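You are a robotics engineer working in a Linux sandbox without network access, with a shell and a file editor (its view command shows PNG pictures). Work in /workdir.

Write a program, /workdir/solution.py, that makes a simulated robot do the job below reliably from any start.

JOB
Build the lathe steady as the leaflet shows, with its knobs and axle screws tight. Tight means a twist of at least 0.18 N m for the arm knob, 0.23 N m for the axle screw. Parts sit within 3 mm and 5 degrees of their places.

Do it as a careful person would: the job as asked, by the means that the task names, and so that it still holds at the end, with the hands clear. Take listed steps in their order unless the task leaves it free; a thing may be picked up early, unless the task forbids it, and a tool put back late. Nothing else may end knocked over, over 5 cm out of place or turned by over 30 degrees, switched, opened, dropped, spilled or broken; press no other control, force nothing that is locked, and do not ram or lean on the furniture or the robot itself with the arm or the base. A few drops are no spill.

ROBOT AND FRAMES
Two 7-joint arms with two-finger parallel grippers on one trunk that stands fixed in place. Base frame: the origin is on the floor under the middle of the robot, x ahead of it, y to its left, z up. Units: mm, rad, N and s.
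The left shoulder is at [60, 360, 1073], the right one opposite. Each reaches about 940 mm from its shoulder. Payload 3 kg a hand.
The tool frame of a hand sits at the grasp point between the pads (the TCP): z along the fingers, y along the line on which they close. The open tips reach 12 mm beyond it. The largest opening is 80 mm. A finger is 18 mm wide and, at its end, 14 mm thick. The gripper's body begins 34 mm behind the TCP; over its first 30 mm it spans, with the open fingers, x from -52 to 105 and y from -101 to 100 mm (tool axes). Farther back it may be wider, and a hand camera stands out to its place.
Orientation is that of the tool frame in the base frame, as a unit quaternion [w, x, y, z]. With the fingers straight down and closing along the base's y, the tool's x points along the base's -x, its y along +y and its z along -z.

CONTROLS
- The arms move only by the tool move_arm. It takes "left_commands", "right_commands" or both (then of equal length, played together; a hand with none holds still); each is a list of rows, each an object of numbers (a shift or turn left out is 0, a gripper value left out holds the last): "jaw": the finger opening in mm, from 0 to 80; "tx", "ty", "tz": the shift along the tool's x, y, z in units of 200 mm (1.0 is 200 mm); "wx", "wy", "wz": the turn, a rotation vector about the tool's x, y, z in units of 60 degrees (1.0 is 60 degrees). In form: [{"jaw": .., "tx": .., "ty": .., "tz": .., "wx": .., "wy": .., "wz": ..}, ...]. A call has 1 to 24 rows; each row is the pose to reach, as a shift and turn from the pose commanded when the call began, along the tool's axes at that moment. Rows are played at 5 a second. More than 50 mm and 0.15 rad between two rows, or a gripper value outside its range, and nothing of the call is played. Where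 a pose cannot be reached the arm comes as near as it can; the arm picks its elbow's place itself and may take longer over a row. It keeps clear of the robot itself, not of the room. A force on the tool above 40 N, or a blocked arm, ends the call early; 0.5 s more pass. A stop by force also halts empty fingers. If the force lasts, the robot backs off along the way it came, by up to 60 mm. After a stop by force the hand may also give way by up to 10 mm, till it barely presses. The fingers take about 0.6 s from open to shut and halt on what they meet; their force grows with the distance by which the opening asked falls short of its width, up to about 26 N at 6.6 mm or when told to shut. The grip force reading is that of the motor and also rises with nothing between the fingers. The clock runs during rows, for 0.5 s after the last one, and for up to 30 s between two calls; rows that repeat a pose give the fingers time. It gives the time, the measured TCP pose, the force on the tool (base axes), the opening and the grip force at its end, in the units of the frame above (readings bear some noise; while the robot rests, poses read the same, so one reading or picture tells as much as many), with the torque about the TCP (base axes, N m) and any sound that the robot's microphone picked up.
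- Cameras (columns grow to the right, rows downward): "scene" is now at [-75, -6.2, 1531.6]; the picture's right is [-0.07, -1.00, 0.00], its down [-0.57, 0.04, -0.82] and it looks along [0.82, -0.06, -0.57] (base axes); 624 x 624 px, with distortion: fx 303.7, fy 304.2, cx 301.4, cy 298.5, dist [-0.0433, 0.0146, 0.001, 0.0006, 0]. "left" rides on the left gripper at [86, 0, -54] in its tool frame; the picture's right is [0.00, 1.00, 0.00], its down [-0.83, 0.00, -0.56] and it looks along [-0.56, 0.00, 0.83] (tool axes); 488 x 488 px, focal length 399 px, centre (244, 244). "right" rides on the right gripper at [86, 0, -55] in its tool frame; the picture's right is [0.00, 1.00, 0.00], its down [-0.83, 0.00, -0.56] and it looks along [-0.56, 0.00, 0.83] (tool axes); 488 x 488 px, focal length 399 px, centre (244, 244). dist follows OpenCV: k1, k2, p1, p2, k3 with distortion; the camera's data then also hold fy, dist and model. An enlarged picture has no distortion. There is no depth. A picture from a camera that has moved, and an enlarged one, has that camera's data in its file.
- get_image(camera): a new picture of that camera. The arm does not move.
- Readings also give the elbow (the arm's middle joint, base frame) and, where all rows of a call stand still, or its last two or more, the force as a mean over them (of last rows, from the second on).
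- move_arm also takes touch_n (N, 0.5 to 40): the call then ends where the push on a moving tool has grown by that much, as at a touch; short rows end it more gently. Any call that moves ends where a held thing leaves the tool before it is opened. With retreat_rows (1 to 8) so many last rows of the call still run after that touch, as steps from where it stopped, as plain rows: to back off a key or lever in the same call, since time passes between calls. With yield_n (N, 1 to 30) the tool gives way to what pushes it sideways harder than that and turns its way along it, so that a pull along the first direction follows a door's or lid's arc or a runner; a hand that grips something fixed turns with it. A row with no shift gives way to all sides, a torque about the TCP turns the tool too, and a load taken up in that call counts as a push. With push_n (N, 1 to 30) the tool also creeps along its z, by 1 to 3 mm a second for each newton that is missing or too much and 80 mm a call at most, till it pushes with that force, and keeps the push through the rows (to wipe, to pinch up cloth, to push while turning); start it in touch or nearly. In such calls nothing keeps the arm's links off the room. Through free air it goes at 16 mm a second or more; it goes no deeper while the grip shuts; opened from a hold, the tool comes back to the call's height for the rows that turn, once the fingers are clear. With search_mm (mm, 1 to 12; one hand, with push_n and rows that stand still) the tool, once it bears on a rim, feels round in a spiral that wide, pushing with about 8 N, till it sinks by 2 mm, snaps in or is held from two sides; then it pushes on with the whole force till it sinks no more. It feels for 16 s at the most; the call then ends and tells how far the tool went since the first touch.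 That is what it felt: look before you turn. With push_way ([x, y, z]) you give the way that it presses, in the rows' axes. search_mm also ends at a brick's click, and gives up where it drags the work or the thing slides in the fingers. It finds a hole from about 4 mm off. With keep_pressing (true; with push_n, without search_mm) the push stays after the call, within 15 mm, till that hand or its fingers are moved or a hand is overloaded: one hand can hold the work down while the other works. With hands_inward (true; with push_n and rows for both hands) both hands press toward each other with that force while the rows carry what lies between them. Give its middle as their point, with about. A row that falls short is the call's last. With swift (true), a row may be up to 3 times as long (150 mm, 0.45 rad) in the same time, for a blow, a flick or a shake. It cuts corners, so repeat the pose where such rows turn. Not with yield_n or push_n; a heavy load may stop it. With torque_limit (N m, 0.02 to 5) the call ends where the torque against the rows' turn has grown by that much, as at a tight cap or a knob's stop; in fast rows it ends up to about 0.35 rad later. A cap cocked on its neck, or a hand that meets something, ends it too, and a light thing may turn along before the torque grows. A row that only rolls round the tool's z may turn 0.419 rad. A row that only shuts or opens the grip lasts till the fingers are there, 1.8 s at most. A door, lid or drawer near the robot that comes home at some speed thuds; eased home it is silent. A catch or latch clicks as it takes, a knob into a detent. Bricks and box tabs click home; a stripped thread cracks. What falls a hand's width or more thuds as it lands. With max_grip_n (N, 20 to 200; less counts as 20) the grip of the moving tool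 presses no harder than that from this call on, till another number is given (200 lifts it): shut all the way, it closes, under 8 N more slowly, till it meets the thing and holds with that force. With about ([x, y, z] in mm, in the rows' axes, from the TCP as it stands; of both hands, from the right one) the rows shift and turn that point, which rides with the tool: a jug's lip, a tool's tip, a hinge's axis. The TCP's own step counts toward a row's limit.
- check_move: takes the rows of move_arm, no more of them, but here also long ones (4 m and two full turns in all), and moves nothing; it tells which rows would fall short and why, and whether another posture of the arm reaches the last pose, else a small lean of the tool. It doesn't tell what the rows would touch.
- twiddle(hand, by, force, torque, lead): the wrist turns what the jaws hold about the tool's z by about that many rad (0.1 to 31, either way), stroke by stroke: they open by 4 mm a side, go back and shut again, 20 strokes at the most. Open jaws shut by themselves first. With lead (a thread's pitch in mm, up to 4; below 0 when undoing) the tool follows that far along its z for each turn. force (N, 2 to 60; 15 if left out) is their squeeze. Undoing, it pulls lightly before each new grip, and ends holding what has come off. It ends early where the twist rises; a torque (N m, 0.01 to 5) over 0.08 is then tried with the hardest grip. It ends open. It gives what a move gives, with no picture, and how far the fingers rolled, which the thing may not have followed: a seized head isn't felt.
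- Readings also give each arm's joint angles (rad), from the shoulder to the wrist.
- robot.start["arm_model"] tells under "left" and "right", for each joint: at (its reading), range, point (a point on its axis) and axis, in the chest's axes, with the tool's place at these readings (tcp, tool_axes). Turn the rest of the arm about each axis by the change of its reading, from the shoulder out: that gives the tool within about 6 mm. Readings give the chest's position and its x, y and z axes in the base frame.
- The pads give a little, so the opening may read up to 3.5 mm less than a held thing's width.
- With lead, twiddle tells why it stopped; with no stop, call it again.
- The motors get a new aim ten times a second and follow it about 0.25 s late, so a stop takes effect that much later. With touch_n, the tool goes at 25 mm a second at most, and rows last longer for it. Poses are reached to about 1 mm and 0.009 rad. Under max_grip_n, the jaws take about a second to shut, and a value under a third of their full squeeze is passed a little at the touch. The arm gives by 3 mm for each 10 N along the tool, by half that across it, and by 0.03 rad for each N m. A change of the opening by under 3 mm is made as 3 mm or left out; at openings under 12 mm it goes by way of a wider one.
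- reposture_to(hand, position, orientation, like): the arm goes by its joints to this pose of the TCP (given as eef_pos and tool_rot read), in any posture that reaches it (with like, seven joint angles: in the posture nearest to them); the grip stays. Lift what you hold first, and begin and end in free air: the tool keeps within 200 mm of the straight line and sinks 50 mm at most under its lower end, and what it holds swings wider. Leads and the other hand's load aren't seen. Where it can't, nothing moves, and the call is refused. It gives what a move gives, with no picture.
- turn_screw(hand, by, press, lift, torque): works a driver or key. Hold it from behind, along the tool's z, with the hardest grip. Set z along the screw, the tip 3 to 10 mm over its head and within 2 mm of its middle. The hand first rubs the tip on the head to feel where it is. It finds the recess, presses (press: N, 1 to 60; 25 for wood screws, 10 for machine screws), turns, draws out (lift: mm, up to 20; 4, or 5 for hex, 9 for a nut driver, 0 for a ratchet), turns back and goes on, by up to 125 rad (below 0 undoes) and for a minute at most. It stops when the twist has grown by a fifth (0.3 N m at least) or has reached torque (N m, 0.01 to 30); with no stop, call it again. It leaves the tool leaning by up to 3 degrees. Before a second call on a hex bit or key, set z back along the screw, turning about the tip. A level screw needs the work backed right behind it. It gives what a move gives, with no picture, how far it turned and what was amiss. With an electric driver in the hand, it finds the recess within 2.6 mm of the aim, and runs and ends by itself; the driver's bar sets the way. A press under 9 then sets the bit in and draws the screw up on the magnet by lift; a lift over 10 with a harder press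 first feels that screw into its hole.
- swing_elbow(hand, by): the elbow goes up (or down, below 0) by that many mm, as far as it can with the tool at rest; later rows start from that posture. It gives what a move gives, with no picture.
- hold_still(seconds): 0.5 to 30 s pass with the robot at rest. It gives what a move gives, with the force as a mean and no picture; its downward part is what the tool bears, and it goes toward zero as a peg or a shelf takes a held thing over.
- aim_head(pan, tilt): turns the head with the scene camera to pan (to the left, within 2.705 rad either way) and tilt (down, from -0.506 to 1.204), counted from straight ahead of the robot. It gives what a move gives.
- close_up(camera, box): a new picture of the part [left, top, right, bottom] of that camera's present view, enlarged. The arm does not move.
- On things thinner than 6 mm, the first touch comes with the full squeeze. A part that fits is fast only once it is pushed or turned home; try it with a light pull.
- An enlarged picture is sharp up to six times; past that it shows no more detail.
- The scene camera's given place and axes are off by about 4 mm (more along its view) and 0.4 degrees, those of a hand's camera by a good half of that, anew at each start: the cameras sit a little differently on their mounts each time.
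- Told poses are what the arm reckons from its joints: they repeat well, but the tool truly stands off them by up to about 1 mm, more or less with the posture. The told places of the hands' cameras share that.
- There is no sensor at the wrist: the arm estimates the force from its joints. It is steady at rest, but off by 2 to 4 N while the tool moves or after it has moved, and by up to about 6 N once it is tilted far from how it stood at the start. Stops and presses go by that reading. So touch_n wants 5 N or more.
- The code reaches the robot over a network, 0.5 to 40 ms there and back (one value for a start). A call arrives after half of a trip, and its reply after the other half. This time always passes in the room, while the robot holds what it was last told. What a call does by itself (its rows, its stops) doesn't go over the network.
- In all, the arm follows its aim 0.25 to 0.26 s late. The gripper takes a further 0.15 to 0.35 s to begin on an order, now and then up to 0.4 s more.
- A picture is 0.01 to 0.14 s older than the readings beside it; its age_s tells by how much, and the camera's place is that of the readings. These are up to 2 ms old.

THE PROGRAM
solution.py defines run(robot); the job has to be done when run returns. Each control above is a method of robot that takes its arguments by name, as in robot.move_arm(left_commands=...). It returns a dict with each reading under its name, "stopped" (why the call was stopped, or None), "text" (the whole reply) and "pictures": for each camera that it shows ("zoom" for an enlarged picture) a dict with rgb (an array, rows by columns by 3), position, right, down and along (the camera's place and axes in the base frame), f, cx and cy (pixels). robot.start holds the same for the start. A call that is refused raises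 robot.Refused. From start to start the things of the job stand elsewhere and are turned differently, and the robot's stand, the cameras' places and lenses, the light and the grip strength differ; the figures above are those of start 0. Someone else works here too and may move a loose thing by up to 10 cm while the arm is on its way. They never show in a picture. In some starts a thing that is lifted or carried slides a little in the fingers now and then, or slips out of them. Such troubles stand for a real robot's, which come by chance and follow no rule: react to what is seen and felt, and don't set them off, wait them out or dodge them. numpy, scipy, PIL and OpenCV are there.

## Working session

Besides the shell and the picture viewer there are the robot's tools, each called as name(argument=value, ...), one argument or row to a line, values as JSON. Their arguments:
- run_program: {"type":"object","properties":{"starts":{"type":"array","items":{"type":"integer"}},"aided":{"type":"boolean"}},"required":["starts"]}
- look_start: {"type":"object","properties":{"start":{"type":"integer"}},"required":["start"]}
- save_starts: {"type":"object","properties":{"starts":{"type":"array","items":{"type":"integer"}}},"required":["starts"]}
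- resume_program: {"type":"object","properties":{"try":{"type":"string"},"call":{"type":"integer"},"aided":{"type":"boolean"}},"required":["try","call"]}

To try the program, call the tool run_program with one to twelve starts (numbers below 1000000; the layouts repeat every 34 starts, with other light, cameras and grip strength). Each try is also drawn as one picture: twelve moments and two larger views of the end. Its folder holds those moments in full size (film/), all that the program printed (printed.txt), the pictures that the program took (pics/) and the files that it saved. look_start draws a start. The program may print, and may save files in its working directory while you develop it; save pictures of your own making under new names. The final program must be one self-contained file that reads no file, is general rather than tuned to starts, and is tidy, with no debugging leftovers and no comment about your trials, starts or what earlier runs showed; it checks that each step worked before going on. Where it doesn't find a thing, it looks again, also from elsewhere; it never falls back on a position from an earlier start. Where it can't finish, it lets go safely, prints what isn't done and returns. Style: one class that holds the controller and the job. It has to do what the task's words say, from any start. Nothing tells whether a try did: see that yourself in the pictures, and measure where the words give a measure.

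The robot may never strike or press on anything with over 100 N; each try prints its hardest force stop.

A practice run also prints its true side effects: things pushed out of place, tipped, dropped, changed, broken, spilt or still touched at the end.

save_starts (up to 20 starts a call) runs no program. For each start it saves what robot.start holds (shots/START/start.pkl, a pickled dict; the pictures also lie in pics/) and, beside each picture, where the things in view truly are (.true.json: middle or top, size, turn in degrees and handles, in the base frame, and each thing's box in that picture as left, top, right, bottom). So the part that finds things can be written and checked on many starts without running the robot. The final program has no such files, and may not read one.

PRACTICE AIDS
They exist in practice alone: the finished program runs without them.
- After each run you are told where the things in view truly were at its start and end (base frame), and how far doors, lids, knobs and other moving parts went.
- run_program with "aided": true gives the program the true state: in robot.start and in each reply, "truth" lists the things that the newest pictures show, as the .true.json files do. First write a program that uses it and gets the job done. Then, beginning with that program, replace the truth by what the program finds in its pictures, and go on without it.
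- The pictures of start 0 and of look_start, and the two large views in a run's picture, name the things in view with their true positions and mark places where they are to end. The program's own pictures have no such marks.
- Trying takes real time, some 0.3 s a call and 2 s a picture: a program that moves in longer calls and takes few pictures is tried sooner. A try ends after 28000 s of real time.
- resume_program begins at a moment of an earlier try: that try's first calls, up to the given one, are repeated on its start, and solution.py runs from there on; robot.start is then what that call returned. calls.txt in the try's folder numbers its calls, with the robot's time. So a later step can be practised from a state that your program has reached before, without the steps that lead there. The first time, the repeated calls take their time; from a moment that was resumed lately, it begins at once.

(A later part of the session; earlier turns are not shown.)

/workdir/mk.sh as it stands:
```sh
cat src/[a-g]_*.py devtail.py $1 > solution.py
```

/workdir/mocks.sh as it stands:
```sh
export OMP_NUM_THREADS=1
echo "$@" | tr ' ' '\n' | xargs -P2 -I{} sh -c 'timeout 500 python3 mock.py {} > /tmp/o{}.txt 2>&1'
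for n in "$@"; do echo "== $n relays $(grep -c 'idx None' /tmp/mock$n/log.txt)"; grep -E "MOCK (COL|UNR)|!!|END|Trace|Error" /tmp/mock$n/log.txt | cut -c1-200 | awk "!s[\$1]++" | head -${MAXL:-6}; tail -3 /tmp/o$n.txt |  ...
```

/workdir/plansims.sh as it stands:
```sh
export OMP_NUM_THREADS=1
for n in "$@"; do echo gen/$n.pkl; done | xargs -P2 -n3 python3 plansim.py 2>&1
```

```bash
cd /workdir && ./mk.sh && python3 -c "import ast;ast.parse(open('solution.py').read())" && time ./mocks.sh 1005 1012 && time ./plansims.sh 2001 2002 2003 2004 2005 2006
```

```text
== 1005 relays 11
 811 1400.7 END undone [] real 105 cpu 102
== 1012 relays 7
 768 1351.4 END undone [] real 98 cpu 96
real	1m45.182s
user	3m17.466s
sys	0m1.014s
```

```bash
cd /workdir && sed -n 1,420p src/g_ctrl.py
```

```text
# ---------------------------------------------------------------- the robot at work

BENCH_LEVEL, SURVEY_HEIGHT, HOVER = 749.0, 1210.0, 55.0
PARKED = {hand: tool_pose([500, 420 * side, 1040], 0) for hand, side in SIDES.items()}
LOOKING_DOWN = np.array([[0, -1, 0], [-1, 0, 0], [0, 0, -1.0]])
STATIONS = (("left", 65), ("left", 260), ("left", 455), ("right", -520), ("right", -325), ("right", -130))
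TILES = [[left, top, left + 174, top + 174] for top in (0, 174) for left in (70, 244)]
ROW_KEYS = ("tx", "ty", "tz", "wx", "wy", "wz")
ORDER = ("foot", "arm", "washer", "knob", "axle", "wheel", "screw")
THREAD_START = {"knob": 6.2, "screw": 4.5}
WIGGLE = ((1, 0), (2, 0), (2, 0), (0, 0), (-2, 0), (-2, 0), (-1, 2), (1, 2), (1, 0), (1, -2), (-1, -2), (0, 0), (0, 0), (0, 0))
PECKS = ((0, 0), (1, 0), (-1, 0), (0, 1), (0, -1), (2, 0), (-2, 0))
SETBACKS = (RuntimeError, ValueError, LookupError, cv2.error)
PITCH, KNOB_TORQUE, SCREW_TORQUE, STROKE = 1.0, 0.3, 0.33, deg(300)


class Builder:
    """Drives the robot and keeps what is known about the bench. A step that goes wrong raises RuntimeError."""

    def __init__(self, robot):
        self.robot, self.state, self.cameras = robot, robot.start, {}
        for hand in HANDS:
            picture = robot.start["pictures"][hand]
            left, _, right = np.linalg.svd(np.c_[picture["right"], picture["down"], picture["along"]])
            self.cameras[hand] = Bag(frame=inverse(self.tool(hand)) @ pose(picture["position"], left @ right),
                                     f=picture["f"], centre=np.array([picture["cx"], picture["cy"]]) - 0.5)
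        self.bench = np.full(MAP_SIZE, BENCH_LEVEL + 130, np.float32)
        self.table = self.board = self.ring = self.home = self.key = None
        self.held = self.attempt = self.taken = self.unchecked = None
        self.loose, self.fitted, self.snug, self.tight = [], {}, set(), set()
        self.flops, self.phantoms, self.resets, self.unsure = [], [], [], False

    # ------------------------------------------------------------ moving

    def call(self, control, **arguments):
        reply = getattr(self.robot, control)(**arguments)
        if "left_eef_pos" in reply:
            self.state = reply
        return reply

    def tool(self, hand):
        rotation = Rotation.from_quat(np.roll(self.state[hand + "_tool_rot"], -1))
        return pose(self.state[hand + "_eef_pos"], rotation.as_matrix())

    def jaw(self, hand):
        return self.state[hand + "_gripper_width"]

    def roll(self, hand):
        return self.state[hand + "_joint angles"][6]

    def move(self, hand, rows, **options):
        """Plays rows. Gives the reason if they were cut short."""
        return self.call("move_arm", **{hand + "_commands": rows}, **options)["stopped"]

    def play(self, hand, frames, jaw=None, **options):
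        """Moves a hand through poses. Gives the reason if it was stopped."""
        frames = [row for before, frame in zip([self.tool(hand), *frames], frames) for row in line(before, frame)]
        for first in range(0, len(frames), 24):
            steps = inverse(self.tool(hand)) @ np.array(frames[first:first + 24])
            rows = [dict(zip(ROW_KEYS, np.r_[step[:3, 3] / 200, turn_vector(step[:3, :3]) / deg(60)].tolist()),
                         **({} if jaw is None else {"jaw": float(jaw)})) for step in steps]
            stopped = self.move(hand, rows, **options)
            if stopped:
                return stopped
        return None

    def glide(self, hand, target, step=45.0, settle=0, **options):
        """Moves a hand in a straight line, in rows of at most `step`, and rests there for `settle` rows."""
        return self.play(hand, line(self.tool(hand), target, step) + [target] * settle, **options)

    def set_jaw(self, hand, opening):
        for _ in range(2):
            if not self.move(hand, [{"jaw": float(opening)}] * 2):
                break

    def lower(self, hand, target, touch=10.0, stages=((25, 15), (8, 4), (0, 1.5)), up=UP):
        """Goes down to a pose in stages (height, step), which evens out the arm's errors.

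        Gives the height at which the tool ends, which is more than zero after a touch.
        """
        for height, step in stages:
            if self.glide(hand, shifted(target, up * height), step, touch_n=touch):
                break
        return (self.tool(hand) - target)[:3, 3] @ up

    def withdraw(self, hand, height=HOVER, up=UP):
        """Goes straight up: slowly at first, and at rest in the end."""
        start = self.tool(hand)
        heights = [*np.arange(4, 13, 4), *np.linspace(12, height, int(height / 20) + 2)[1:], height, height]
        return self.play(hand, [shifted(start, up * rise) for rise in heights])

    def tangled(self, hand):
        """Whether an arm's joints stand otherwise than they would with the elbow up."""
        return abs(self.roll(hand) - posture(hand, self.tool(hand))[2]) > 0.4

    def untangle(self, hand):
        """Brings an arm that has run into its joint limits back to the posture in which it began."""
        if self.tangled(hand) or not np.isfinite(strain(hand, self.tool(hand))):
            self.glide(hand, shifted(self.tool(hand), UP * max(0, BENCH_LEVEL + 260 - self.tool(hand)[2, 3])))
            self.call("reposture_to", hand=hand, position=PARKED[hand][:3, 3].tolist(),
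                      orientation=np.roll(Rotation.from_matrix(PARKED[hand][:3, :3]).as_quat(), 1).tolist(),
                      like=self.robot.start[hand + "_joint angles"])

    def travel(self, hand, target, jaw=None):
        """Takes a hand to a pose, over everything that stands in between. The other hand makes room."""
        other = HANDS[hand == "left"]
        if target is not PARKED[hand] and np.linalg.norm((self.tool(other) - PARKED[other])[:3, 3]) > 30:
            self.travel(other, PARKED[other])
        if self.tangled(hand):
            self.call("swing_elbow", hand=hand, by=300)
        start, body = self.tool(hand), [HAND, fingers(0, np.ceil(max(self.jaw(hand), jaw or 0)), 9)]
        if self.holds(hand):
            body.append(apply(self.held.part, MODELS[self.held.kind].skin))
        floor = np.maximum(widen(self.heights(), 10), BENCH_LEVEL + 20)
        for level in np.arange(min(start[2, 3], target[2, 3]), 1200, 15):
            first, last = (shifted(frame, UP * max(0, level - frame[2, 3])) for frame in (start, target))
            path = sweep(hand, first, last, self.roll(hand))
            if headroom(floor, path, np.vstack(body)).min() > 10:
                break
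        else:
            first, last = start, target
            path = sweep(hand, first, last, self.roll(hand))
        stopped = first[2, 3] > start[2, 3] and self.glide(hand, first)
        stopped = stopped or self.play(hand, [*path[4::4], last, last], jaw)
        stopped = stopped or last[2, 3] > target[2, 3] and self.glide(hand, target, settle=2)
        miss = inverse(self.tool(hand)) @ target
        if stopped or np.linalg.norm(miss[:3, 3]) > 8 or np.linalg.norm(turn_vector(miss[:3, :3])) > 0.08:
            raise RuntimeError(f"the {hand} hand did not get where it was sent ({stopped or 'out of reach'})")

    # ------------------------------------------------------------ what stands where

    def holds(self, hand):
        return self.held is not None and self.held.hand == hand

    def ground(self):
        """Height map of all that a loose part can lie on."""
        return self.bench if self.board is None else build_up(self.bench, solids_of(self.steady()))

    def steady(self, ring=None):
        """The ring and the parts on it, where they are or with the ring in another pose."""
        ring = self.ring if ring is None else ring
        return [Bag(kind="ring", pose=ring)] + [Bag(kind=kind, pose=ring @ frame) for (kind, _), frame in self.fitted.items()]

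    def stowed(self):
        return [self.key] if self.key and self.key.stowed else []

    def heights(self, *without):
        """Height map of everything but these things and what is held."""
        skipped = {id(thing) for thing in (*without, self.held and self.held.thing)}
        return build_up(self.ground(), solids_of(thing for thing in self.loose + self.stowed() if id(thing) not in skipped))

    def forget(self, thing):
        self.loose = [other for other in self.loose if other is not thing]

    def bias(self, tools):
        """A cost for tool poses like one that has failed. Those like two are ruled out."""
        count = sum((np.linalg.norm((tools - flop)[:, :3, 3], axis=1) < 20)
                    & (np.linalg.norm((tools - flop)[:, :3, :3], axis=(1, 2)) < 0.45) for flop in self.flops)
        return np.where(count > 1, np.inf, 6.0 * count)

    # ------------------------------------------------------------ looking

    def look(self, hand, box=None, screen=None):
        """A shot from a hand's camera, of its whole view or of a box in it."""
        reply = self.call("close_up", camera=hand, box=box) if box else self.call("get_image", camera=hand)
        picture, tool = reply["pictures"]["zoom" if box else hand], self.tool(hand)
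        blinds = finger_blocks(self.jaw(hand))
        if self.holds(hand):
            blinds += [placed(self.held.part, solid) for solid in MODELS[self.held.kind].solids]
        image = np.asarray(picture["rgb"], np.float32)
        return Bag(frame=tool @ self.cameras[hand].frame, f=picture["f"], image=image, size=np.array(image.shape[1::-1]),
                   centre=np.array([picture["cx"], picture["cy"]]) - 0.5, tool=tool, jaw=self.jaw(hand),
                   blinds=[placed(tool, solid) for solid in blinds], screen=screen)

    def box_around(self, hand, point, radius):
        """The box in a hand's view around a point that is given in the tool's frame."""
        camera = self.cameras[hand]
        side = int(2 * camera.centre[0] + 1)
        half = int(np.clip(radius * scale_at(camera, point), side / 12, side / 2))
        middle = np.clip(project(camera, point), half, side - half).astype(int)
        return [*(middle - half).tolist(), *(middle + half).tolist()]

    def look_down_from(self, hand, x, y):
        """Holds a hand's camera high over a place, looking straight down and turned no more than the wrist needs."""
        tools = np.array([pose([x, y, SURVEY_HEIGHT], turn(UP * yaw) @ LOOKING_DOWN) @ inverse(self.cameras[hand].frame)
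                          for yaw in deg([0, 8, -8, 16, -16, 24, -24, 32, -32])])
        self.travel(hand, tools[np.isfinite(strain(hand, tools)).argmax()], 80)

    def seek_ring(self):
        """Finds the ring anywhere on the bench."""
        for hand, x, y in (("right", 690, -100), ("left", 690, 100), ("right", 690, -300), ("left", 620, 0)):
            self.look_down_from(hand, x, y)
            found = find_ring(self.look(hand), assembly(self.fitted), BENCH_LEVEL)
            if found.match > 0.45:
                self.ring = found.pose if self.board is None else shifted(found.pose, UP * (self.ring - found.pose)[2, 3])
                return
        raise RuntimeError("the ring is not in sight")

    def calibrate(self, hand):
        """Measures how a camera sits on its hand, from two opposite views of the ring."""
        outward = (self.ring[:3, 3] - SHOULDERS[hand]) * [1, 1, 0]
        spot, fits = self.ring[:3, 3] + UP * 190 - unit(outward) * max(0, np.linalg.norm(outward) - 750), []
        for yaw, jaw in ((90, 70), (-90, 20)):
            self.travel(hand, tool_pose(spot, bearing(outward) + SIDES[hand] * deg(yaw)), jaw)
            shot, found = self.look(hand), Bag(pose=self.ring)
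            for reach in (8, 2):
                found = fit([shot], MODELS["ring"].layers, found.pose, [4, 4, 4, 0.01, 0.01, 0.01], reach)
            if found.match < 0.45:
                raise RuntimeError("the ring is not where it was seen")
            fits.append(found)
        result = calibrate(fits, self.cameras[hand].frame)
        if np.linalg.norm((result.mount - self.cameras[hand].frame)[:3, 3]) > 10:
            raise RuntimeError(f"the {hand} camera could not be calibrated")
        self.cameras[hand].frame = result.mount
        self.ring = level_pose(result.ring[:3, 3], bearing(result.ring[:3, 0]))

    def tour(self, stations, shift=(0, 0)):
        """Enlarged shots straight down from stations along the bench."""
        found = []
        for hand, y in stations:
            self.look_down_from(hand, self.home[0, 3] - 80 + shift[0], self.home[1, 3] + 12 + y + shift[1])
            found.append([self.look(hand, box) for box in TILES])
        return found

    def stations_near(self, *frames):
        return [(hand, y) for hand, y in STATIONS if any(abs(self.home[1, 3] + 12 + y - frame[1, 3]) < 190 for frame in frames)]

    def get_bearings(self):
        """Calibrates the cameras and finds the ring, the board, the key and the loose parts."""
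        self.seek_ring()
        for hand in ("right", "left"):
            self.calibrate(hand)
        self.home = self.ring
        stations = self.tour(STATIONS)
        tiles = sum(stations, [])
        self.board = board = fit_board(tiles, self.ring @ level_pose([-12.5, 0, 0], np.pi / 2))
        self.bench = bench_heights(table_heights(board), board)
        stand = fit_key(tiles, board, key_stand(board, bearing(board[:3, 1]))).pose
        self.key = Bag(kind="key", pose=stand, yaw=bearing(stand[:3, 0]), stowed=True)
        self.table = build_up(table_heights(board), [solid for view in self.take_stock(stations) for solid in cloth_solids(view)])
        self.bench = bench_heights(self.table, board)

    def review(self, *frames):
        """Shots of the bench around some poses, or of all of it if they show that the board has slid."""
        stations = self.tour(self.stations_near(*frames))
        corners = MODELS["board"].solids[0].cloud
        if np.abs(apply(fit_board(sum(stations, []), self.board), corners) - apply(self.board, corners)).max() > 2.5:
            stations = self.tour(STATIONS)
            moved = fit_board(sum(stations, []), self.board) @ inverse(self.board)
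            self.board, self.key.pose = moved @ self.board, moved @ self.key.pose
            self.bench = bench_heights(self.table, self.board)
        return stations

    def take_stock(self, stations):
        """Checks the loose parts that these shots show and looks for those that are missing. Gives the plan views."""
        tiles, ground = sum(stations, []), self.ground()
        if any(in_view(tile, centre_of(self.key)) for tile in tiles):
            found = fit_key(tiles, self.board, self.key.pose)
            if found.match > 0.6:
                self.key.pose, self.key.stowed = found.pose, True
        screen, relief = build_up(ground, solids_of(self.stowed())), terrain(ground)
        for tile in tiles:
            tile.screen, tile.tones = screen, tones(tile, ground, self.board[2, 3])
        views = [mosaic(shots, self.board[2, 3] + 6) for shots in stations]
        for thing in list(self.loose):
            if any(in_view(tile, centre_of(thing), -1) for tile in tiles):
                seen = examine(thing.kind, facing(tiles, centre_of(thing)), thing.pose, relief, 4, thing.merit > 0.75)
                self.forget(thing)
                self.loose += [seen] * (seen.merit > 0.55)
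        fixed = [solid for solid in solids_of(self.stowed() + self.steady()) if not solid.bore]
        racks = [placed(self.board, solid) for solid in MODELS["board"].solids[1:]]
        for (known, strict), kind in product(((fixed + racks, True), (fixed, False)), COUNTS):
            if self.missing(kind):
                found = find_parts(kind, self.missing(kind), tiles, views, relief, known + solids_of(self.loose), self.phantoms)
                self.loose += [thing for thing in found if thing.merit > SURE[kind] or not strict]
        return views

    def missing(self, kind):
        return COUNTS[kind] - sum(thing.kind == kind for thing in self.loose + self.stowed() + self.steady())

    def inspect(self, thing):
        """Keeps a doubtful find only if it is seen again from straight above."""
        centre = centre_of(thing)
        hand = HANDS[int(centre[1] < 0)]
        self.look_down_from(hand, min(centre[0], 760), centre[1])
        seen = self.recognise(hand, thing, self.box_around(hand, apply(inverse(self.tool(hand)), centre), 100))
        if seen and seen.merit > SURE[thing.kind] - 0.1:
            thing.pose, thing.merit = seen.pose, max(seen.merit, SURE[thing.kind])
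        else:
            self.forget(thing)
            self.phantoms.append(thing)

    def search_for(self, kind):
        """Looks the bench over, from more and more places, till a loose part of a kind is known."""
        for shift in (None, (70, -40), (0, 0), (-70, 95)):
            if shift:
                self.take_stock(self.tour(STATIONS, shift))
            for thing in [thing for thing in self.loose if thing.kind == kind and thing.merit < SURE[kind]]:
                self.inspect(thing)
            if any(thing.kind == kind for thing in self.loose):
                return
        self.phantoms = []
        raise RuntimeError(f"no {kind} is in sight")

    def sight_ring(self, hand):
        """The fit of the ring, which may have been dragged or turned, from where a hand is."""
        shot, layers, doubt = self.look(hand, screen=self.heights()), assembly(self.fitted), [3, 3, 0.1, 0, 0, 0.03]
        best = fit([shot], layers, self.ring, doubt, 4)
        for guess in level_guesses(shot, layers, self.ring, self.tool(hand)[:3, 3]) if best.match < 0.8 else []:
            found = fit([shot], layers, guess, doubt, 4)
            best = found if found.match > best.match + 0.04 else best
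        return Bag(pose=best.pose, match=best.match, shot=shot)

    def see_ring(self, hand):
        """Corrects the ring's pose from where a hand is. Gives the shot."""
        found = self.sight_ring(hand)
        if found.match < 0.45:
            raise RuntimeError("the ring is not where it was")
        self.ring = found.pose
        return found.shot

    def see_seated(self, hand, kind, index):
        """Corrects the poses of the ring and of a part on it from where a hand is. Gives whether the part is there."""
        shot, shape, frame = self.see_ring(hand), MODELS[kind], self.fitted[kind, index]
        shot.screen = build_up(self.bench, solids_of(Bag(kind=key[0], pose=self.ring @ other)
                                                     for key, other in self.fitted.items() if key[1] != index))
        if kind == "arm":
            return self.see_arm(shot, index)
        expected = self.seat_in(shot, kind, index) @ frame
        doubt = [0.5, 0.5, 2, 0, 0, 0.15] if kind in THREAD_START else [3, 3, 0.1, 0, 0, 0.1]
        starts = [level_pose(UP * z, deg(spin)) for spin in (0, 20, 40) for z in (0, 3)] if kind == "knob" else [np.eye(4)]
        found = best_of(fit([shot], shape.layers, expected @ start, doubt, 3, shape.middle) for start in starts)
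        if found.match < 0.45 or np.linalg.norm((found.pose - expected)[:2, 3]) > 2.5:
            return False
        if kind in THREAD_START:
            moved = frame @ inverse(expected) @ found.pose
            self.fitted[kind, index] = level_pose(np.r_[frame[:2, 3], moved[2, 3]], bearing(moved[:3, 0]))
        if kind == "wheel":
            self.fitted[kind, index] = shifted(frame, (inverse(self.ring) @ found.pose - frame)[:3, 3] * [1, 1, 0])
        if kind in ("washer", "knob"):
            self.see_arm(shot, index)
        return True

    def see_arm(self, shot, index):
        """Corrects the pose of an arm, which slides and swings till it is clamped. Gives whether it is there."""
        arm, focus = self.fitted["arm", index], (*seat_of("washer", index, self.fitted)[:2, 3], 100)
        around, own = (assembly(self.fitted, lambda key: (key == ("arm", index)) == muted) for muted in (True, False))
        found = fit([shot], around, self.ring, [1.5, 1.5, 0, 0, 0, 0.01], 3, focus=focus)
        ring = found.pose if found.match > 0.5 else self.ring
        found = best_of(fit([shot], own, ring @ pose(arm[:3, 0] * slide), [3, 3, 0.1, 0, 0, 0.1], 3, arm[:3, 3])
                        for slide in (0, -6, 6))
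        moved = inverse(ring) @ found.pose @ arm
        there = found.match > 0.55 and abs((inverse(arm) @ moved)[1, 3]) < 2
        if there:
            self.fitted["arm", index] = moved
        return there

    def seat_in(self, shot, kind, index):
        """The ring's pose as the surroundings of one seat show it."""
        focus = (*seat_of(kind, index, self.fitted)[:2, 3], 60 if kind in BARS else 30)
        found = fit([shot], assembly(self.fitted), self.ring, [0.7, 0.7, 0, 0, 0, 0], 1.5, focus=focus)
        return found.pose if found.match > 0.5 and found.seen > 30 else self.ring

    def recognise(self, hand, thing, box=None):
        """The fit of a loose part from where a hand is, or None if its place is hidden from there."""
        kind, ground = thing.kind, self.ground()
        shot, relief = self.look(hand, box, self.heights(thing)), terrain(ground)
        shown = in_sight(shot, apply(thing.pose, MODELS[kind].skin)).mean()
        if shown < 0.3:
            return None
        shot.tones = tones(shot, ground, self.board[2, 3])
        seen = examine(kind, [shot], thing.pose, relief, 5, thing.merit >= SURE[kind])
        if seen.merit < (0.8 if kind in BARS else 0.6):
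            rotations = attitudes(kind, [0] if kind in (*DISCS, "knob") else [], 20) + [thing.pose[:3, :3]]
            seen = max(seen, identify(kind, [shot], centre_of(thing), rotations, relief), key=lambda found: found.merit)
        return seen if seen.merit > 0.3 or shown > 0.6 or kind in BARS else None

    def see_loose(self, hand, thing):
        """Corrects a loose part's pose from where a hand is, unless it is hidden from there."""
        seen = self.recognise(hand, thing)
        if seen and seen.merit < (0.3 if thing.kind == "screw" else 0.4):
            self.forget(thing)
            self.phantoms.append(thing)
            raise RuntimeError(f"the {thing.kind} is not where it was")
        thing.pose = (seen or thing).pose

    def see_held(self):
        """Checks the grip and measures how the part lies in the fingers, in which it may have slid or swung."""
        held = self.check_grip()
        shape, grasped = MODELS[held.kind], apply(inverse(held.part), UP * 5)
        size = np.ptp(shape.skin, axis=0).max()
        shot = self.look(held.hand, self.box_around(held.hand, apply(held.part, shape.middle), 10 + size / 2))
        shot.frame, shot.blinds = self.cameras[held.hand].frame, finger_blocks(shot.jaw)
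        best = fit([shot], shape.layers, held.part, held.grip.doubt, 4, grasped)
        swings = {"key": sorted(range(-75, 76, 15), key=abs), "screw": ()}.get(held.kind, (0, 12, -12))
        starts = [shifted(held.part, [slide, 0, 0]) for slide in (9, -9, 18, -18) if held.kind in BARS]
        starts += [turned(shifted(held.part, UP * slide), [0, deg(angle), 0], UP * 5) for angle, slide in product(swings, (0, 6))]
        for start in starts:
            if best.match < (0.8 if held.kind in BARS + DISCS else 0.6):
                found = fit([shot], shape.layers, start, [3, 0.3, 3, 0.01, 0.12, 0.01], 4 + size / 15, grasped)
                best = found if found.match > max(best.match + 0.12, 0.6) and found.seen > 40 else best
        if best.match > 0.4:
            held.part = best.pose

    # ------------------------------------------------------------ taking and setting down

    def feel_grip(self):
        """Opens fingers that have lost what they held."""
        held = self.held
        if held and not held.grip.reading[0] < self.jaw(held.hand) < held.grip.reading[1]:
            self.held = None
            self.set_jaw(held.hand, max(held.origin.opening, self.jaw(held.hand)))

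    def check_grip(self):
        held = self.held
        self.feel_grip()
        if not self.held:
            raise RuntimeError(f"the {held.kind} is not in the fingers")
```

```bash
cd /workdir && time ./plansims.sh 2001 2002 2003 2004 2005 2006 | cut -c1-200 | tail -20
```

```text
2004.pkl ok 17s wa slide ar wa kn kn ax ax wh sc sc sc
2001.pkl ok 23s wa slide ar wa kn kn ax ax PUSH-wheel sc sc sc
2005.pkl ok 14s wa slide ar ar wa kn kn ax wh sc sc sc
2002.pkl ok 12s slide ar wa kn kn ax sc PINCH sc sc
2006.pkl ok 12s wa slide ar wa kn ax ax ax sc
2003.pkl ok 16s slide ar ar wa kn kn kn ax ax ax ax sc sc
real	0m54.149s
user	1m32.813s
sys	0m2.262s
```

```bash
cd /workdir && sed -n 420,780p src/g_ctrl.py
```

```text
            raise RuntimeError(f"the {held.kind} is not in the fingers")
        return held

    def seize(self, thing, stance, tool, up=UP):
        """Goes down to a tool pose and closes the fingers on a thing."""
        hand, grip, self.taken = stance.hand, stance.grip, tool
        if self.lower(hand, tool, up=up) > 2.5:
            raise RuntimeError(f"the hand was stopped on its way down to the {thing.kind}")
        self.set_jaw(hand, 0)
        self.held = Bag(thing=thing, kind=thing.kind, hand=hand, grip=grip, part=grip.part,
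                        origin=Bag(hand=hand, grip=grip, tool=tool, opening=stance.opening))
        self.check_grip()

    def release(self, opening, up=UP):
        """Lets go and draws back."""
        hand, self.held = self.held.hand, None
        self.set_jaw(hand, opening)
        if self.withdraw(hand, up=up):
            raise RuntimeError("the hand was caught as it drew back")

    def adapted(self, stance, thing, frame, part):
        """A stance made to suit a part's pose on the bench and its pose in the hand, or None if there is no room for that.

        The hand turns along with the part if it can; else it only shifts.
        """
        middle, planned = MODELS[thing.kind].middle, stance.tool
        turning = nearest_twin(thing.kind, frame, planned @ part) @ inverse(part)
        shifting = shifted(planned, apply(frame, middle) - apply(planned @ part, middle))
        if np.abs(apply(turning, fingers(0, 40, 99)) - apply(planned, fingers(0, 40, 99))).max() < 1.5:
            return changed(stance, tool=turning)
        room, swung = margins(self.heights(thing)), np.linalg.norm(turn_vector(turning[:3, :3].T @ planned[:3, :3]))
        for tool, fair in ((turning, angle_between(turning[:3, 2], planned[:3, 2]) < 0.2), (shifting, swung < 0.15)):
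            cost, opening = tightness(room, tool[None], stance.grip.width)
            if fair and np.isfinite(cost[0] + strain(stance.hand, tool)):
                return changed(stance, tool=tool, opening=opening[0])
        return None

    def pick(self, thing, planned):
        """Lifts a loose part. Does not, and gives False, if a closer look shows that it lies too differently."""
        hand, kind, self.attempt = planned.hand, thing.kind, planned.tool
        self.travel(hand, shifted(planned.tool, UP * HOVER), planned.opening)
        self.see_loose(hand, thing)
        stance = self.adapted(planned, thing, thing.pose, planned.grip.part)
        if not stance:
            return False
        tool = stance.tool
        if abs(stance.opening - self.jaw(hand)) > 2 or np.linalg.norm((tool - planned.tool)[:3]) > 4:
            self.travel(hand, shifted(tool, UP * HOVER), stance.opening)
        self.seize(thing, stance, tool)
        if self.withdraw(hand):
            raise RuntimeError(f"the {kind} did not come away")
        self.check_grip()
        return True

    def set_down(self, stance):
        """Sets the held part down on the bench."""
        held, rest, self.attempt = self.held, stance.tool @ stance.grip.part, stance.tool
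        self.travel(held.hand, shifted(stance.tool, UP * HOVER))
        self.see_held()
        height = self.lower(held.hand, (self.adapted(stance, held.thing, rest, held.part) or stance).tool, 8.0)
        if height > 6 and stance is not held.origin:
            raise RuntimeError(f"the place for the {held.kind} is not free")
        held.thing.pose = lowered(held.kind, self.tool(held.hand) @ held.part, terrain(self.ground()))
        self.release(stance.opening)

    def push(self, thing, push):
        """Pushes or drags a loose part along with the shut fingers and looks where it ends."""
        hand, before, self.attempt = push.hand, centre_of(thing), push.tool
        self.travel(hand, shifted(push.tool, UP * HOVER), 0)
        self.see_loose(hand, thing)
        if np.linalg.norm(centre_of(thing) - before) < 3:
            height = self.lower(hand, push.tool, 6.0, ((25, 15), (12, 4), (-push.spare, 1.5)))
            if height > (9 if push.on_top else 1.5):
                raise RuntimeError(f"the hand was stopped on its way down to the {thing.kind}")
            if push.on_top:
                start, end = (shifted(tool, UP * max(height - 3, -push.spare)) for tool in (push.tool, push.end))
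                self.play(hand, [start, start, *line(start, end, 3)])
            else:
                self.glide(hand, push.end, 4, touch_n=10)
                self.glide(hand, shifted(self.tool(hand), unit((push.tool - push.end)[:3, 3]) * 6))
            self.withdraw(hand)
            self.flops.append(push.tool)
            self.take_stock(self.review(push.end))

    def shift(self, plan):
        """Brings a loose part to another place on the bench."""
        if hasattr(plan, "push"):
            self.push(plan.thing, plan.push)
        elif self.pick(plan.thing, plan.pick):
            self.set_down(plan.put)

    # ------------------------------------------------------------ choosing what to do

    def picks(self, thing, choices, room, hands=HANDS):
        """The ways to take a thing with one of some grips, or with none given by pinching it, for each hand that has any."""
        frames, choices = (thing.pose[None], pinches(thing)) if choices is None else (twins(thing.kind, thing.pose), choices)
        found = {hand: stances(hand, frames, choices, room, 0.0, self.bias) for hand in hands}
        return {hand: picks for hand, picks in found.items() if picks}

    def pick_cost(self, thing, choices, room, hands=HANDS):
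        return min((pick.cost + pick.grip.cost for picks in self.picks(thing, choices, room, hands).values()
                    for pick in picks.values()), default=np.inf)

    def plan_direct(self, thing, goals, room):
        """The best plan that takes a thing with one grip to one of the goals, which are stances by hand."""
        return cheapest(plan for goal in goals for hand, puts in goal.items()
                        for picks in self.picks(thing, [put.grip for put in puts.values()], room, [hand]).values()
                        for plan in pairings(picks, puts))

    def plan_detour(self, thing, tilts, sequel, hands=HANDS, reach=800, keep_out=(), pinch=False):
        """The best plan that sets a thing down, with the first of the tilts that serves, within reach of one of the hands.

        sequel(thing, room) is the cost of going on from there.
        """
        heights = self.heights(thing)
        room = margins(heights)
        picks = {hand: varied(own) for hand, own in self.picks(thing, None if pinch else grips(thing.kind), room).items()}
        if not picks:
            return None

        def rank(middles):
            spans = [np.min([np.hypot(*(middles - SHOULDERS[hand])[:, :2].T) for hand in group], 0) for group in (picks, hands)]
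            return (sum(np.where(span < reach, (np.maximum(span - 620, 0) / 180) ** 2, np.inf) for span in spans)
                    + np.linalg.norm(middles - centre_of(thing), axis=1) / 400
                    + 2.0 * (apply(inverse(self.board), middles)[:, 0] < -150))

        ample, taken = margins(widen(heights, 2)), build_up(heights, [*keep_out, *self.reserved(self.ring)])
        for tilt in tilts:
            plan = plan_setting_down(thing.kind, picks, resting_places(thing.kind, tilt, self.board, taken, rank), room, self.bias,
                                     lambda rest: sequel(Bag(kind=thing.kind, pose=rest), ample))
            if plan:
                return changed(plan, thing=thing, index=None)
        return None

    def reserved(self, ring):
        """The room in which a loose part would be hemmed in by the finished steady."""
        return [placed(ring, solid) for solid in STEADY_ROOM]

    def plan_clearing(self, thing, keep_out):
        """A plan that takes a thing out of some solids."""
        plans = (self.plan_detour(thing, REST_TILTS[thing.kind], lambda *_: 0.0, keep_out=keep_out, pinch=pinch)
                 for pinch in (False, True))
        return next(filter(None, plans), None)

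    def plans_to_free(self, thing):
        """Plans for a thing that cannot be gripped: its neighbours are moved away, or it is pinched or pushed out of its corner."""
        def distance(other):
            return np.linalg.norm(centre_of(other) - centre_of(thing))

        room, choices = margins(self.heights(thing)), grips(thing.kind)
        neighbours = sorted((other for other in self.loose if 0 < distance(other) < 130), key=distance)
        clearings = (self.plan_clearing(other, [cylinder(130, 0, 2000, centre_of(thing)[:2])]) for other in neighbours)
        if self.pick_cost(thing, choices, margins(self.heights(*self.loose))) < self.pick_cost(thing, choices, room):
            yield from clearings
        yield self.plan_detour(thing, REST_TILTS[thing.kind], lambda moved, room: self.pick_cost(moved, choices, room), pinch=True)
        push = plan_push(thing, room, self.bias, lambda frame: self.pick_cost(Bag(kind=thing.kind, pose=frame), choices, room))
        yield push and Bag(thing=thing, push=push, index=None)
        yield from clearings

    def free_seats(self, kind):
        if kind == "key":  # held by its shaft, it can only be brought in from one side
            return {index: key_stand(self.board, self.key.yaw + deg(angle)) for index, angle in enumerate((45, 60, -50))}
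        return {index: self.ring @ seat_of(kind, index, self.fitted)
                for index in range(COUNTS[kind]) if (kind, index) not in self.fitted}

    def plans(self, kind):
        """Moves toward mounting a part, the most direct first: to its seat `index` or, with none, to a better place."""
        things, room = [thing for thing in self.loose if thing.kind == kind], margins(self.heights())
        goals = {index: {hand: stances(hand, twins(kind, seat), grips(kind, True), room, None, self.bias) for hand in HANDS}
                 for index, seat in self.free_seats(kind).items()}
        hands = [hand for hand in HANDS if any(goal[hand] for goal in goals.values())]
        if not hands:
            raise RuntimeError(f"the seat of the {kind} is out of reach")
        options, rooms = {index: [] for index in goals}, [margins(self.heights(thing)) for thing in things]
        for (thing, room), (index, goal) in product(zip(things, rooms), goals.items()):
            plan = self.plan_direct(thing, [goal], room)
            options[index] += [changed(plan, thing=thing, index=index)] if plan else []
        yield cheapest(min(filter(None, options.values()), key=len, default=[]))

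        def mounting(thing, room):
            return getattr(self.plan_direct(thing, goals.values(), room), "cost", np.inf)

        def handing_over(thing, room):
            return self.pick_cost(thing, grips(kind), room, hands)

        def standing_up(thing, room):
            return self.pick_cost(thing, [grip for grip in grips(kind) if grip.across and -64 < grip.family[0] <= 0], room, hands)

        yield cheapest(filter(None, [self.plan_detour(thing, REST_TILTS[kind][:1], mounting, hands) for thing in things]))
        for thing, room in zip(things, rooms):
            if handing_over(thing, room) == np.inf:
                yield self.plan_detour(thing, REST_TILTS[kind][:1], handing_over, hands, 900)
            if kind in ("axle", "knob"):
                yield self.plan_detour(thing, [99 if kind == "axle" else 90], standing_up, hands)
        for thing in things:
            yield from self.plans_to_free(thing)

    def plan(self, kind):
        plan = next(filter(None, self.plans(kind)), None)
        if not plan:
            raise RuntimeError(f"no {kind} can be taken as it lies")
        return plan

    # ------------------------------------------------------------ mounting

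    def add(self, kind):
        """Mounts one more part of a kind, or stands a key that has fallen in its block."""
        for _ in range(10):
            self.place_ring()
            self.search_for(kind)
            plan = self.plan(kind)
            if plan.index is None:
                self.shift(plan)
            elif self.pick(plan.thing, plan.pick):
                return self.return_key(plan.put) if kind == "key" else self.mount(plan.index, plan.put)
        raise RuntimeError(f"no {kind} could be brought to its seat")

    def mount(self, index, stance):
        """Puts the held part on its seat, lets go and checks it."""
        held, self.attempt = self.held, stance.tool
        hand, kind, rise = held.hand, held.kind, max(stance.grip.rise, THREAD_START.get(held.kind, 0.0))
        hover = shifted(stance.tool, UP * (HOLDS[kind].entry - stance.grip.rise + 35))
        if kind in BARS:  # a bar hides its own seat, which is therefore seen from one side
            hover = min((hover @ pose([0, side, 0]) for side in (55, -55)), key=lambda tool: posture(hand, tool)[0])
        for _ in range(3):
            self.travel(hand, hover)
            self.see_held()
            seat = self.seat_in(self.see_ring(hand), kind, index) @ seat_of(kind, index, self.fitted)
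            frame = nearest_twin(kind, seat, stance.tool @ held.part)
            if self.insert(hand, shifted(frame, UP * rise) @ inverse(held.part), HOLDS[kind].entry - rise, kind):
                break
            self.withdraw(hand, hover[2, 3] - self.tool(hand)[2, 3])
        else:
            raise RuntimeError(f"the {kind} would not go on its seat")
        if kind == "knob":
            self.stroke(hand, push_n=5)
        self.forget(held.thing)
        seat = shifted(seat_of(kind, index, self.fitted), UP * THREAD_START.get(kind, 0.0))
        self.fitted[kind, index] = nearest_twin(kind, seat, inverse(self.ring) @ self.tool(hand) @ held.part)
        self.unchecked = hand, kind, index
        self.release(stance.opening)
        self.confirm(*self.unchecked)

    def peck(self, hand, target, depth, spacing, up=UP):
        """Tries one spot after another till a held pin goes into its hole, which is `depth` mm deep. Gives whether it did."""
        stages = ((depth + 14, 12), (depth + 3, 4), (max(depth - 10, 0), 1.5), (-0.5, 3))
        for offset in PECKS:
            aim = shifted(target, turn(UP * bearing(target[:3, 0])) @ [*offset, 0] * spacing)
            if self.lower(hand, aim, 6.0, stages[any(offset):], up) < depth - 4:
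                return True
            self.glide(hand, shifted(self.tool(hand), up * 10), 5)
        return False

    def insert(self, hand, target, depth, kind):
        """Lowers the held part through the last `depth` mm of its way, feeling for the opening. Gives whether it is home."""
        if kind == "screw":
            return self.peck(hand, target, depth, 1.8)
        stages = ((depth + 14, 12), (depth + 3, 4), (-0.5, 1.5))
        height, push = self.lower(hand, target, 8.0, stages), 15 if kind == "foot" else 8
        enough, rim = depth - 7 if kind in DISCS else 2.2, max(2.2, depth - 3)
        if kind == "axle" and rim < height < depth + 3:  # its chamfer may only have brushed the rim
            self.move(hand, [{}] * 5, push_n=push)
            height = (self.tool(hand) - target)[2, 3]
        if rim < height < depth + 3:
            self.move(hand, [{}] * 3, push_n=push, search_mm=3)
        elif 1.2 < height < depth - 3 and (height > enough or kind not in DISCS):
            self.move(hand, [{"ty": side / 200, "wz": angle / 60} for side, angle in WIGGLE], push_n=push)
        home = (self.tool(hand) - target)[2, 3] < enough
        if kind == "arm" or height > 1.2 and kind in BARS + DISCS:  # fingertips that bear on the seat would catch as they open
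            self.glide(hand, shifted(self.tool(hand), UP * 1.5))
        return home

    def look_over(self, hand, kind, index):
        """Looks, if need be from several sides, whether a part sits on its seat."""
        above = apply(self.ring @ self.fitted[kind, index], UP * (MODELS[kind].height + 60))
        there = np.linalg.norm(self.tool(hand)[:3, 3] - above) < 70 and self.see_seated(hand, kind, index)
        for yaw in deg([45, -45, 110, -110]):
            tool = tool_pose(above, bearing(above - SHOULDERS[hand]) + yaw)
            if not there and np.isfinite(strain(hand, tool)):
                self.travel(hand, tool, 70)
                there = self.see_seated(hand, kind, index)
        return there

    def straighten(self, kind, index):
        """Closes a hand around a seat, which sets a cocked part straight. Gives whether the part is then felt or seen."""
        stance, felt = self.hover_over(kind, index), False
        if self.lower(stance.hand, stance.tool) < 2.5:
            self.set_jaw(stance.hand, 0)
            felt = stance.grip.reading[0] < self.jaw(stance.hand) < stance.grip.width + 3.5
            self.set_jaw(stance.hand, stance.opening)
        self.withdraw(stance.hand)
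        return self.look_over(stance.hand, kind, index) or felt

    def confirm(self, hand, kind, index):
        """Makes sure that a part sits on its seat."""
        there = self.look_over(hand, kind, index) or self.straighten(kind, index)
        self.unchecked = None
        if not there:
            del self.fitted[kind, index]
            self.snug.discard((kind, index))
            self.tight.discard((kind, index))
            raise RuntimeError(f"the {kind} does not sit on its seat")

    def hover_over(self, kind, index):
        """Brings a hand over a part that sits on the ring, ready to grip it. Gives the stance."""
        thing = Bag(kind=kind, pose=self.ring @ self.fitted[kind, index])
        others = [other for other in self.steady() if not np.array_equal(other.pose, thing.pose)]
        room = margins(build_up(self.bench, solids_of(others + self.loose)))
        choices = [head_grip()] if kind == "screw" else grips(kind, True)[:1 if kind == "knob" else None]
        stance = cheapest(pick for picks in self.picks(thing, choices, room).values() for pick in picks.values())
        if not stance:
            raise RuntimeError(f"the {kind} on the ring is out of reach")
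        self.travel(stance.hand, shifted(stance.tool, UP * HOVER), stance.opening)
        return stance

    def grip_seated(self, kind, index):
        """Closes a hand on a part that sits on the ring. Gives the stance."""
        stance = self.hover_over(kind, index)
        hover = self.tool(stance.hand)
        self.confirm(stance.hand, kind, index)
        if np.abs(self.tool(stance.hand) - hover).max() > 0.5:
            self.travel(stance.hand, hover, stance.opening)
        frame = nearest_twin(kind, self.ring @ self.fitted[kind, index], stance.tool @ stance.grip.part)
        self.seize(Bag(kind=kind), stance, frame @ stance.grip.tool)
        self.held = None
        return stance

    def slot_offset(self, index):
        """How far an arm stands along its slot from where it belongs."""
        return (inverse(seat_of("arm", index, {})) @ self.fitted["arm", index])[0, 3]

    def misplaced(self, index):
        """Whether an arm needs to be set right. More is put up with once it is clamped."""
        miss = np.linalg.norm((seat_of("axle", index, self.fitted) - seat_of("axle", index, {}))[:3, 3])
        clamped = ("knob", index) in self.tight
        return (abs(self.slot_offset(index)) > 1.5 and (miss > 2.6 or not clamped) and ("axle", index) not in self.fitted
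                and self.resets.count((index, clamped)) < (2 if clamped else 5))

    def centre_arm(self, index):
        """Slides an arm along its slot till the stud is in the middle."""
        self.resets.append((index, False))
        stance = self.grip_seated("arm", index)
        way = -self.slot_offset(index) * (self.ring @ self.fitted["arm", index])[:3, 0]
        self.lower(stance.hand, shifted(self.tool(stance.hand), way), 8.0, ((2, 1), (0, 0.7)))
        self.fitted["arm", index] = seat_of("arm", index, self.fitted)
        self.set_jaw(stance.hand, stance.opening)
        self.withdraw(stance.hand)
        self.confirm(stance.hand, "arm", index)

    # ------------------------------------------------------------ tightening

    def stroke(self, hand, step=0.4, **options):
        """Turns what a hand grips clockwise for as far as the wrist goes. Gives the reason if it was stopped."""
        angle = max(0.05, SIDES[hand] * (self.roll(hand) - ROLL_MIDDLE) + STROKE / 2)
        turns = np.linspace(0, angle, min(24, int(np.ceil(angle / step))) + 1)[1:]
        rows = [{"wz": float(a / deg(60)), "tz": float(PITCH * a / (2 * np.pi) / 200)} for a in turns]
        return self.move(hand, rows, **options)

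    def wind_back(self, stance, spot):
        """Lets go, turns the wrist back by whole sixths of a turn and grips again with the tool at a spot."""
        hand = stance.hand
```

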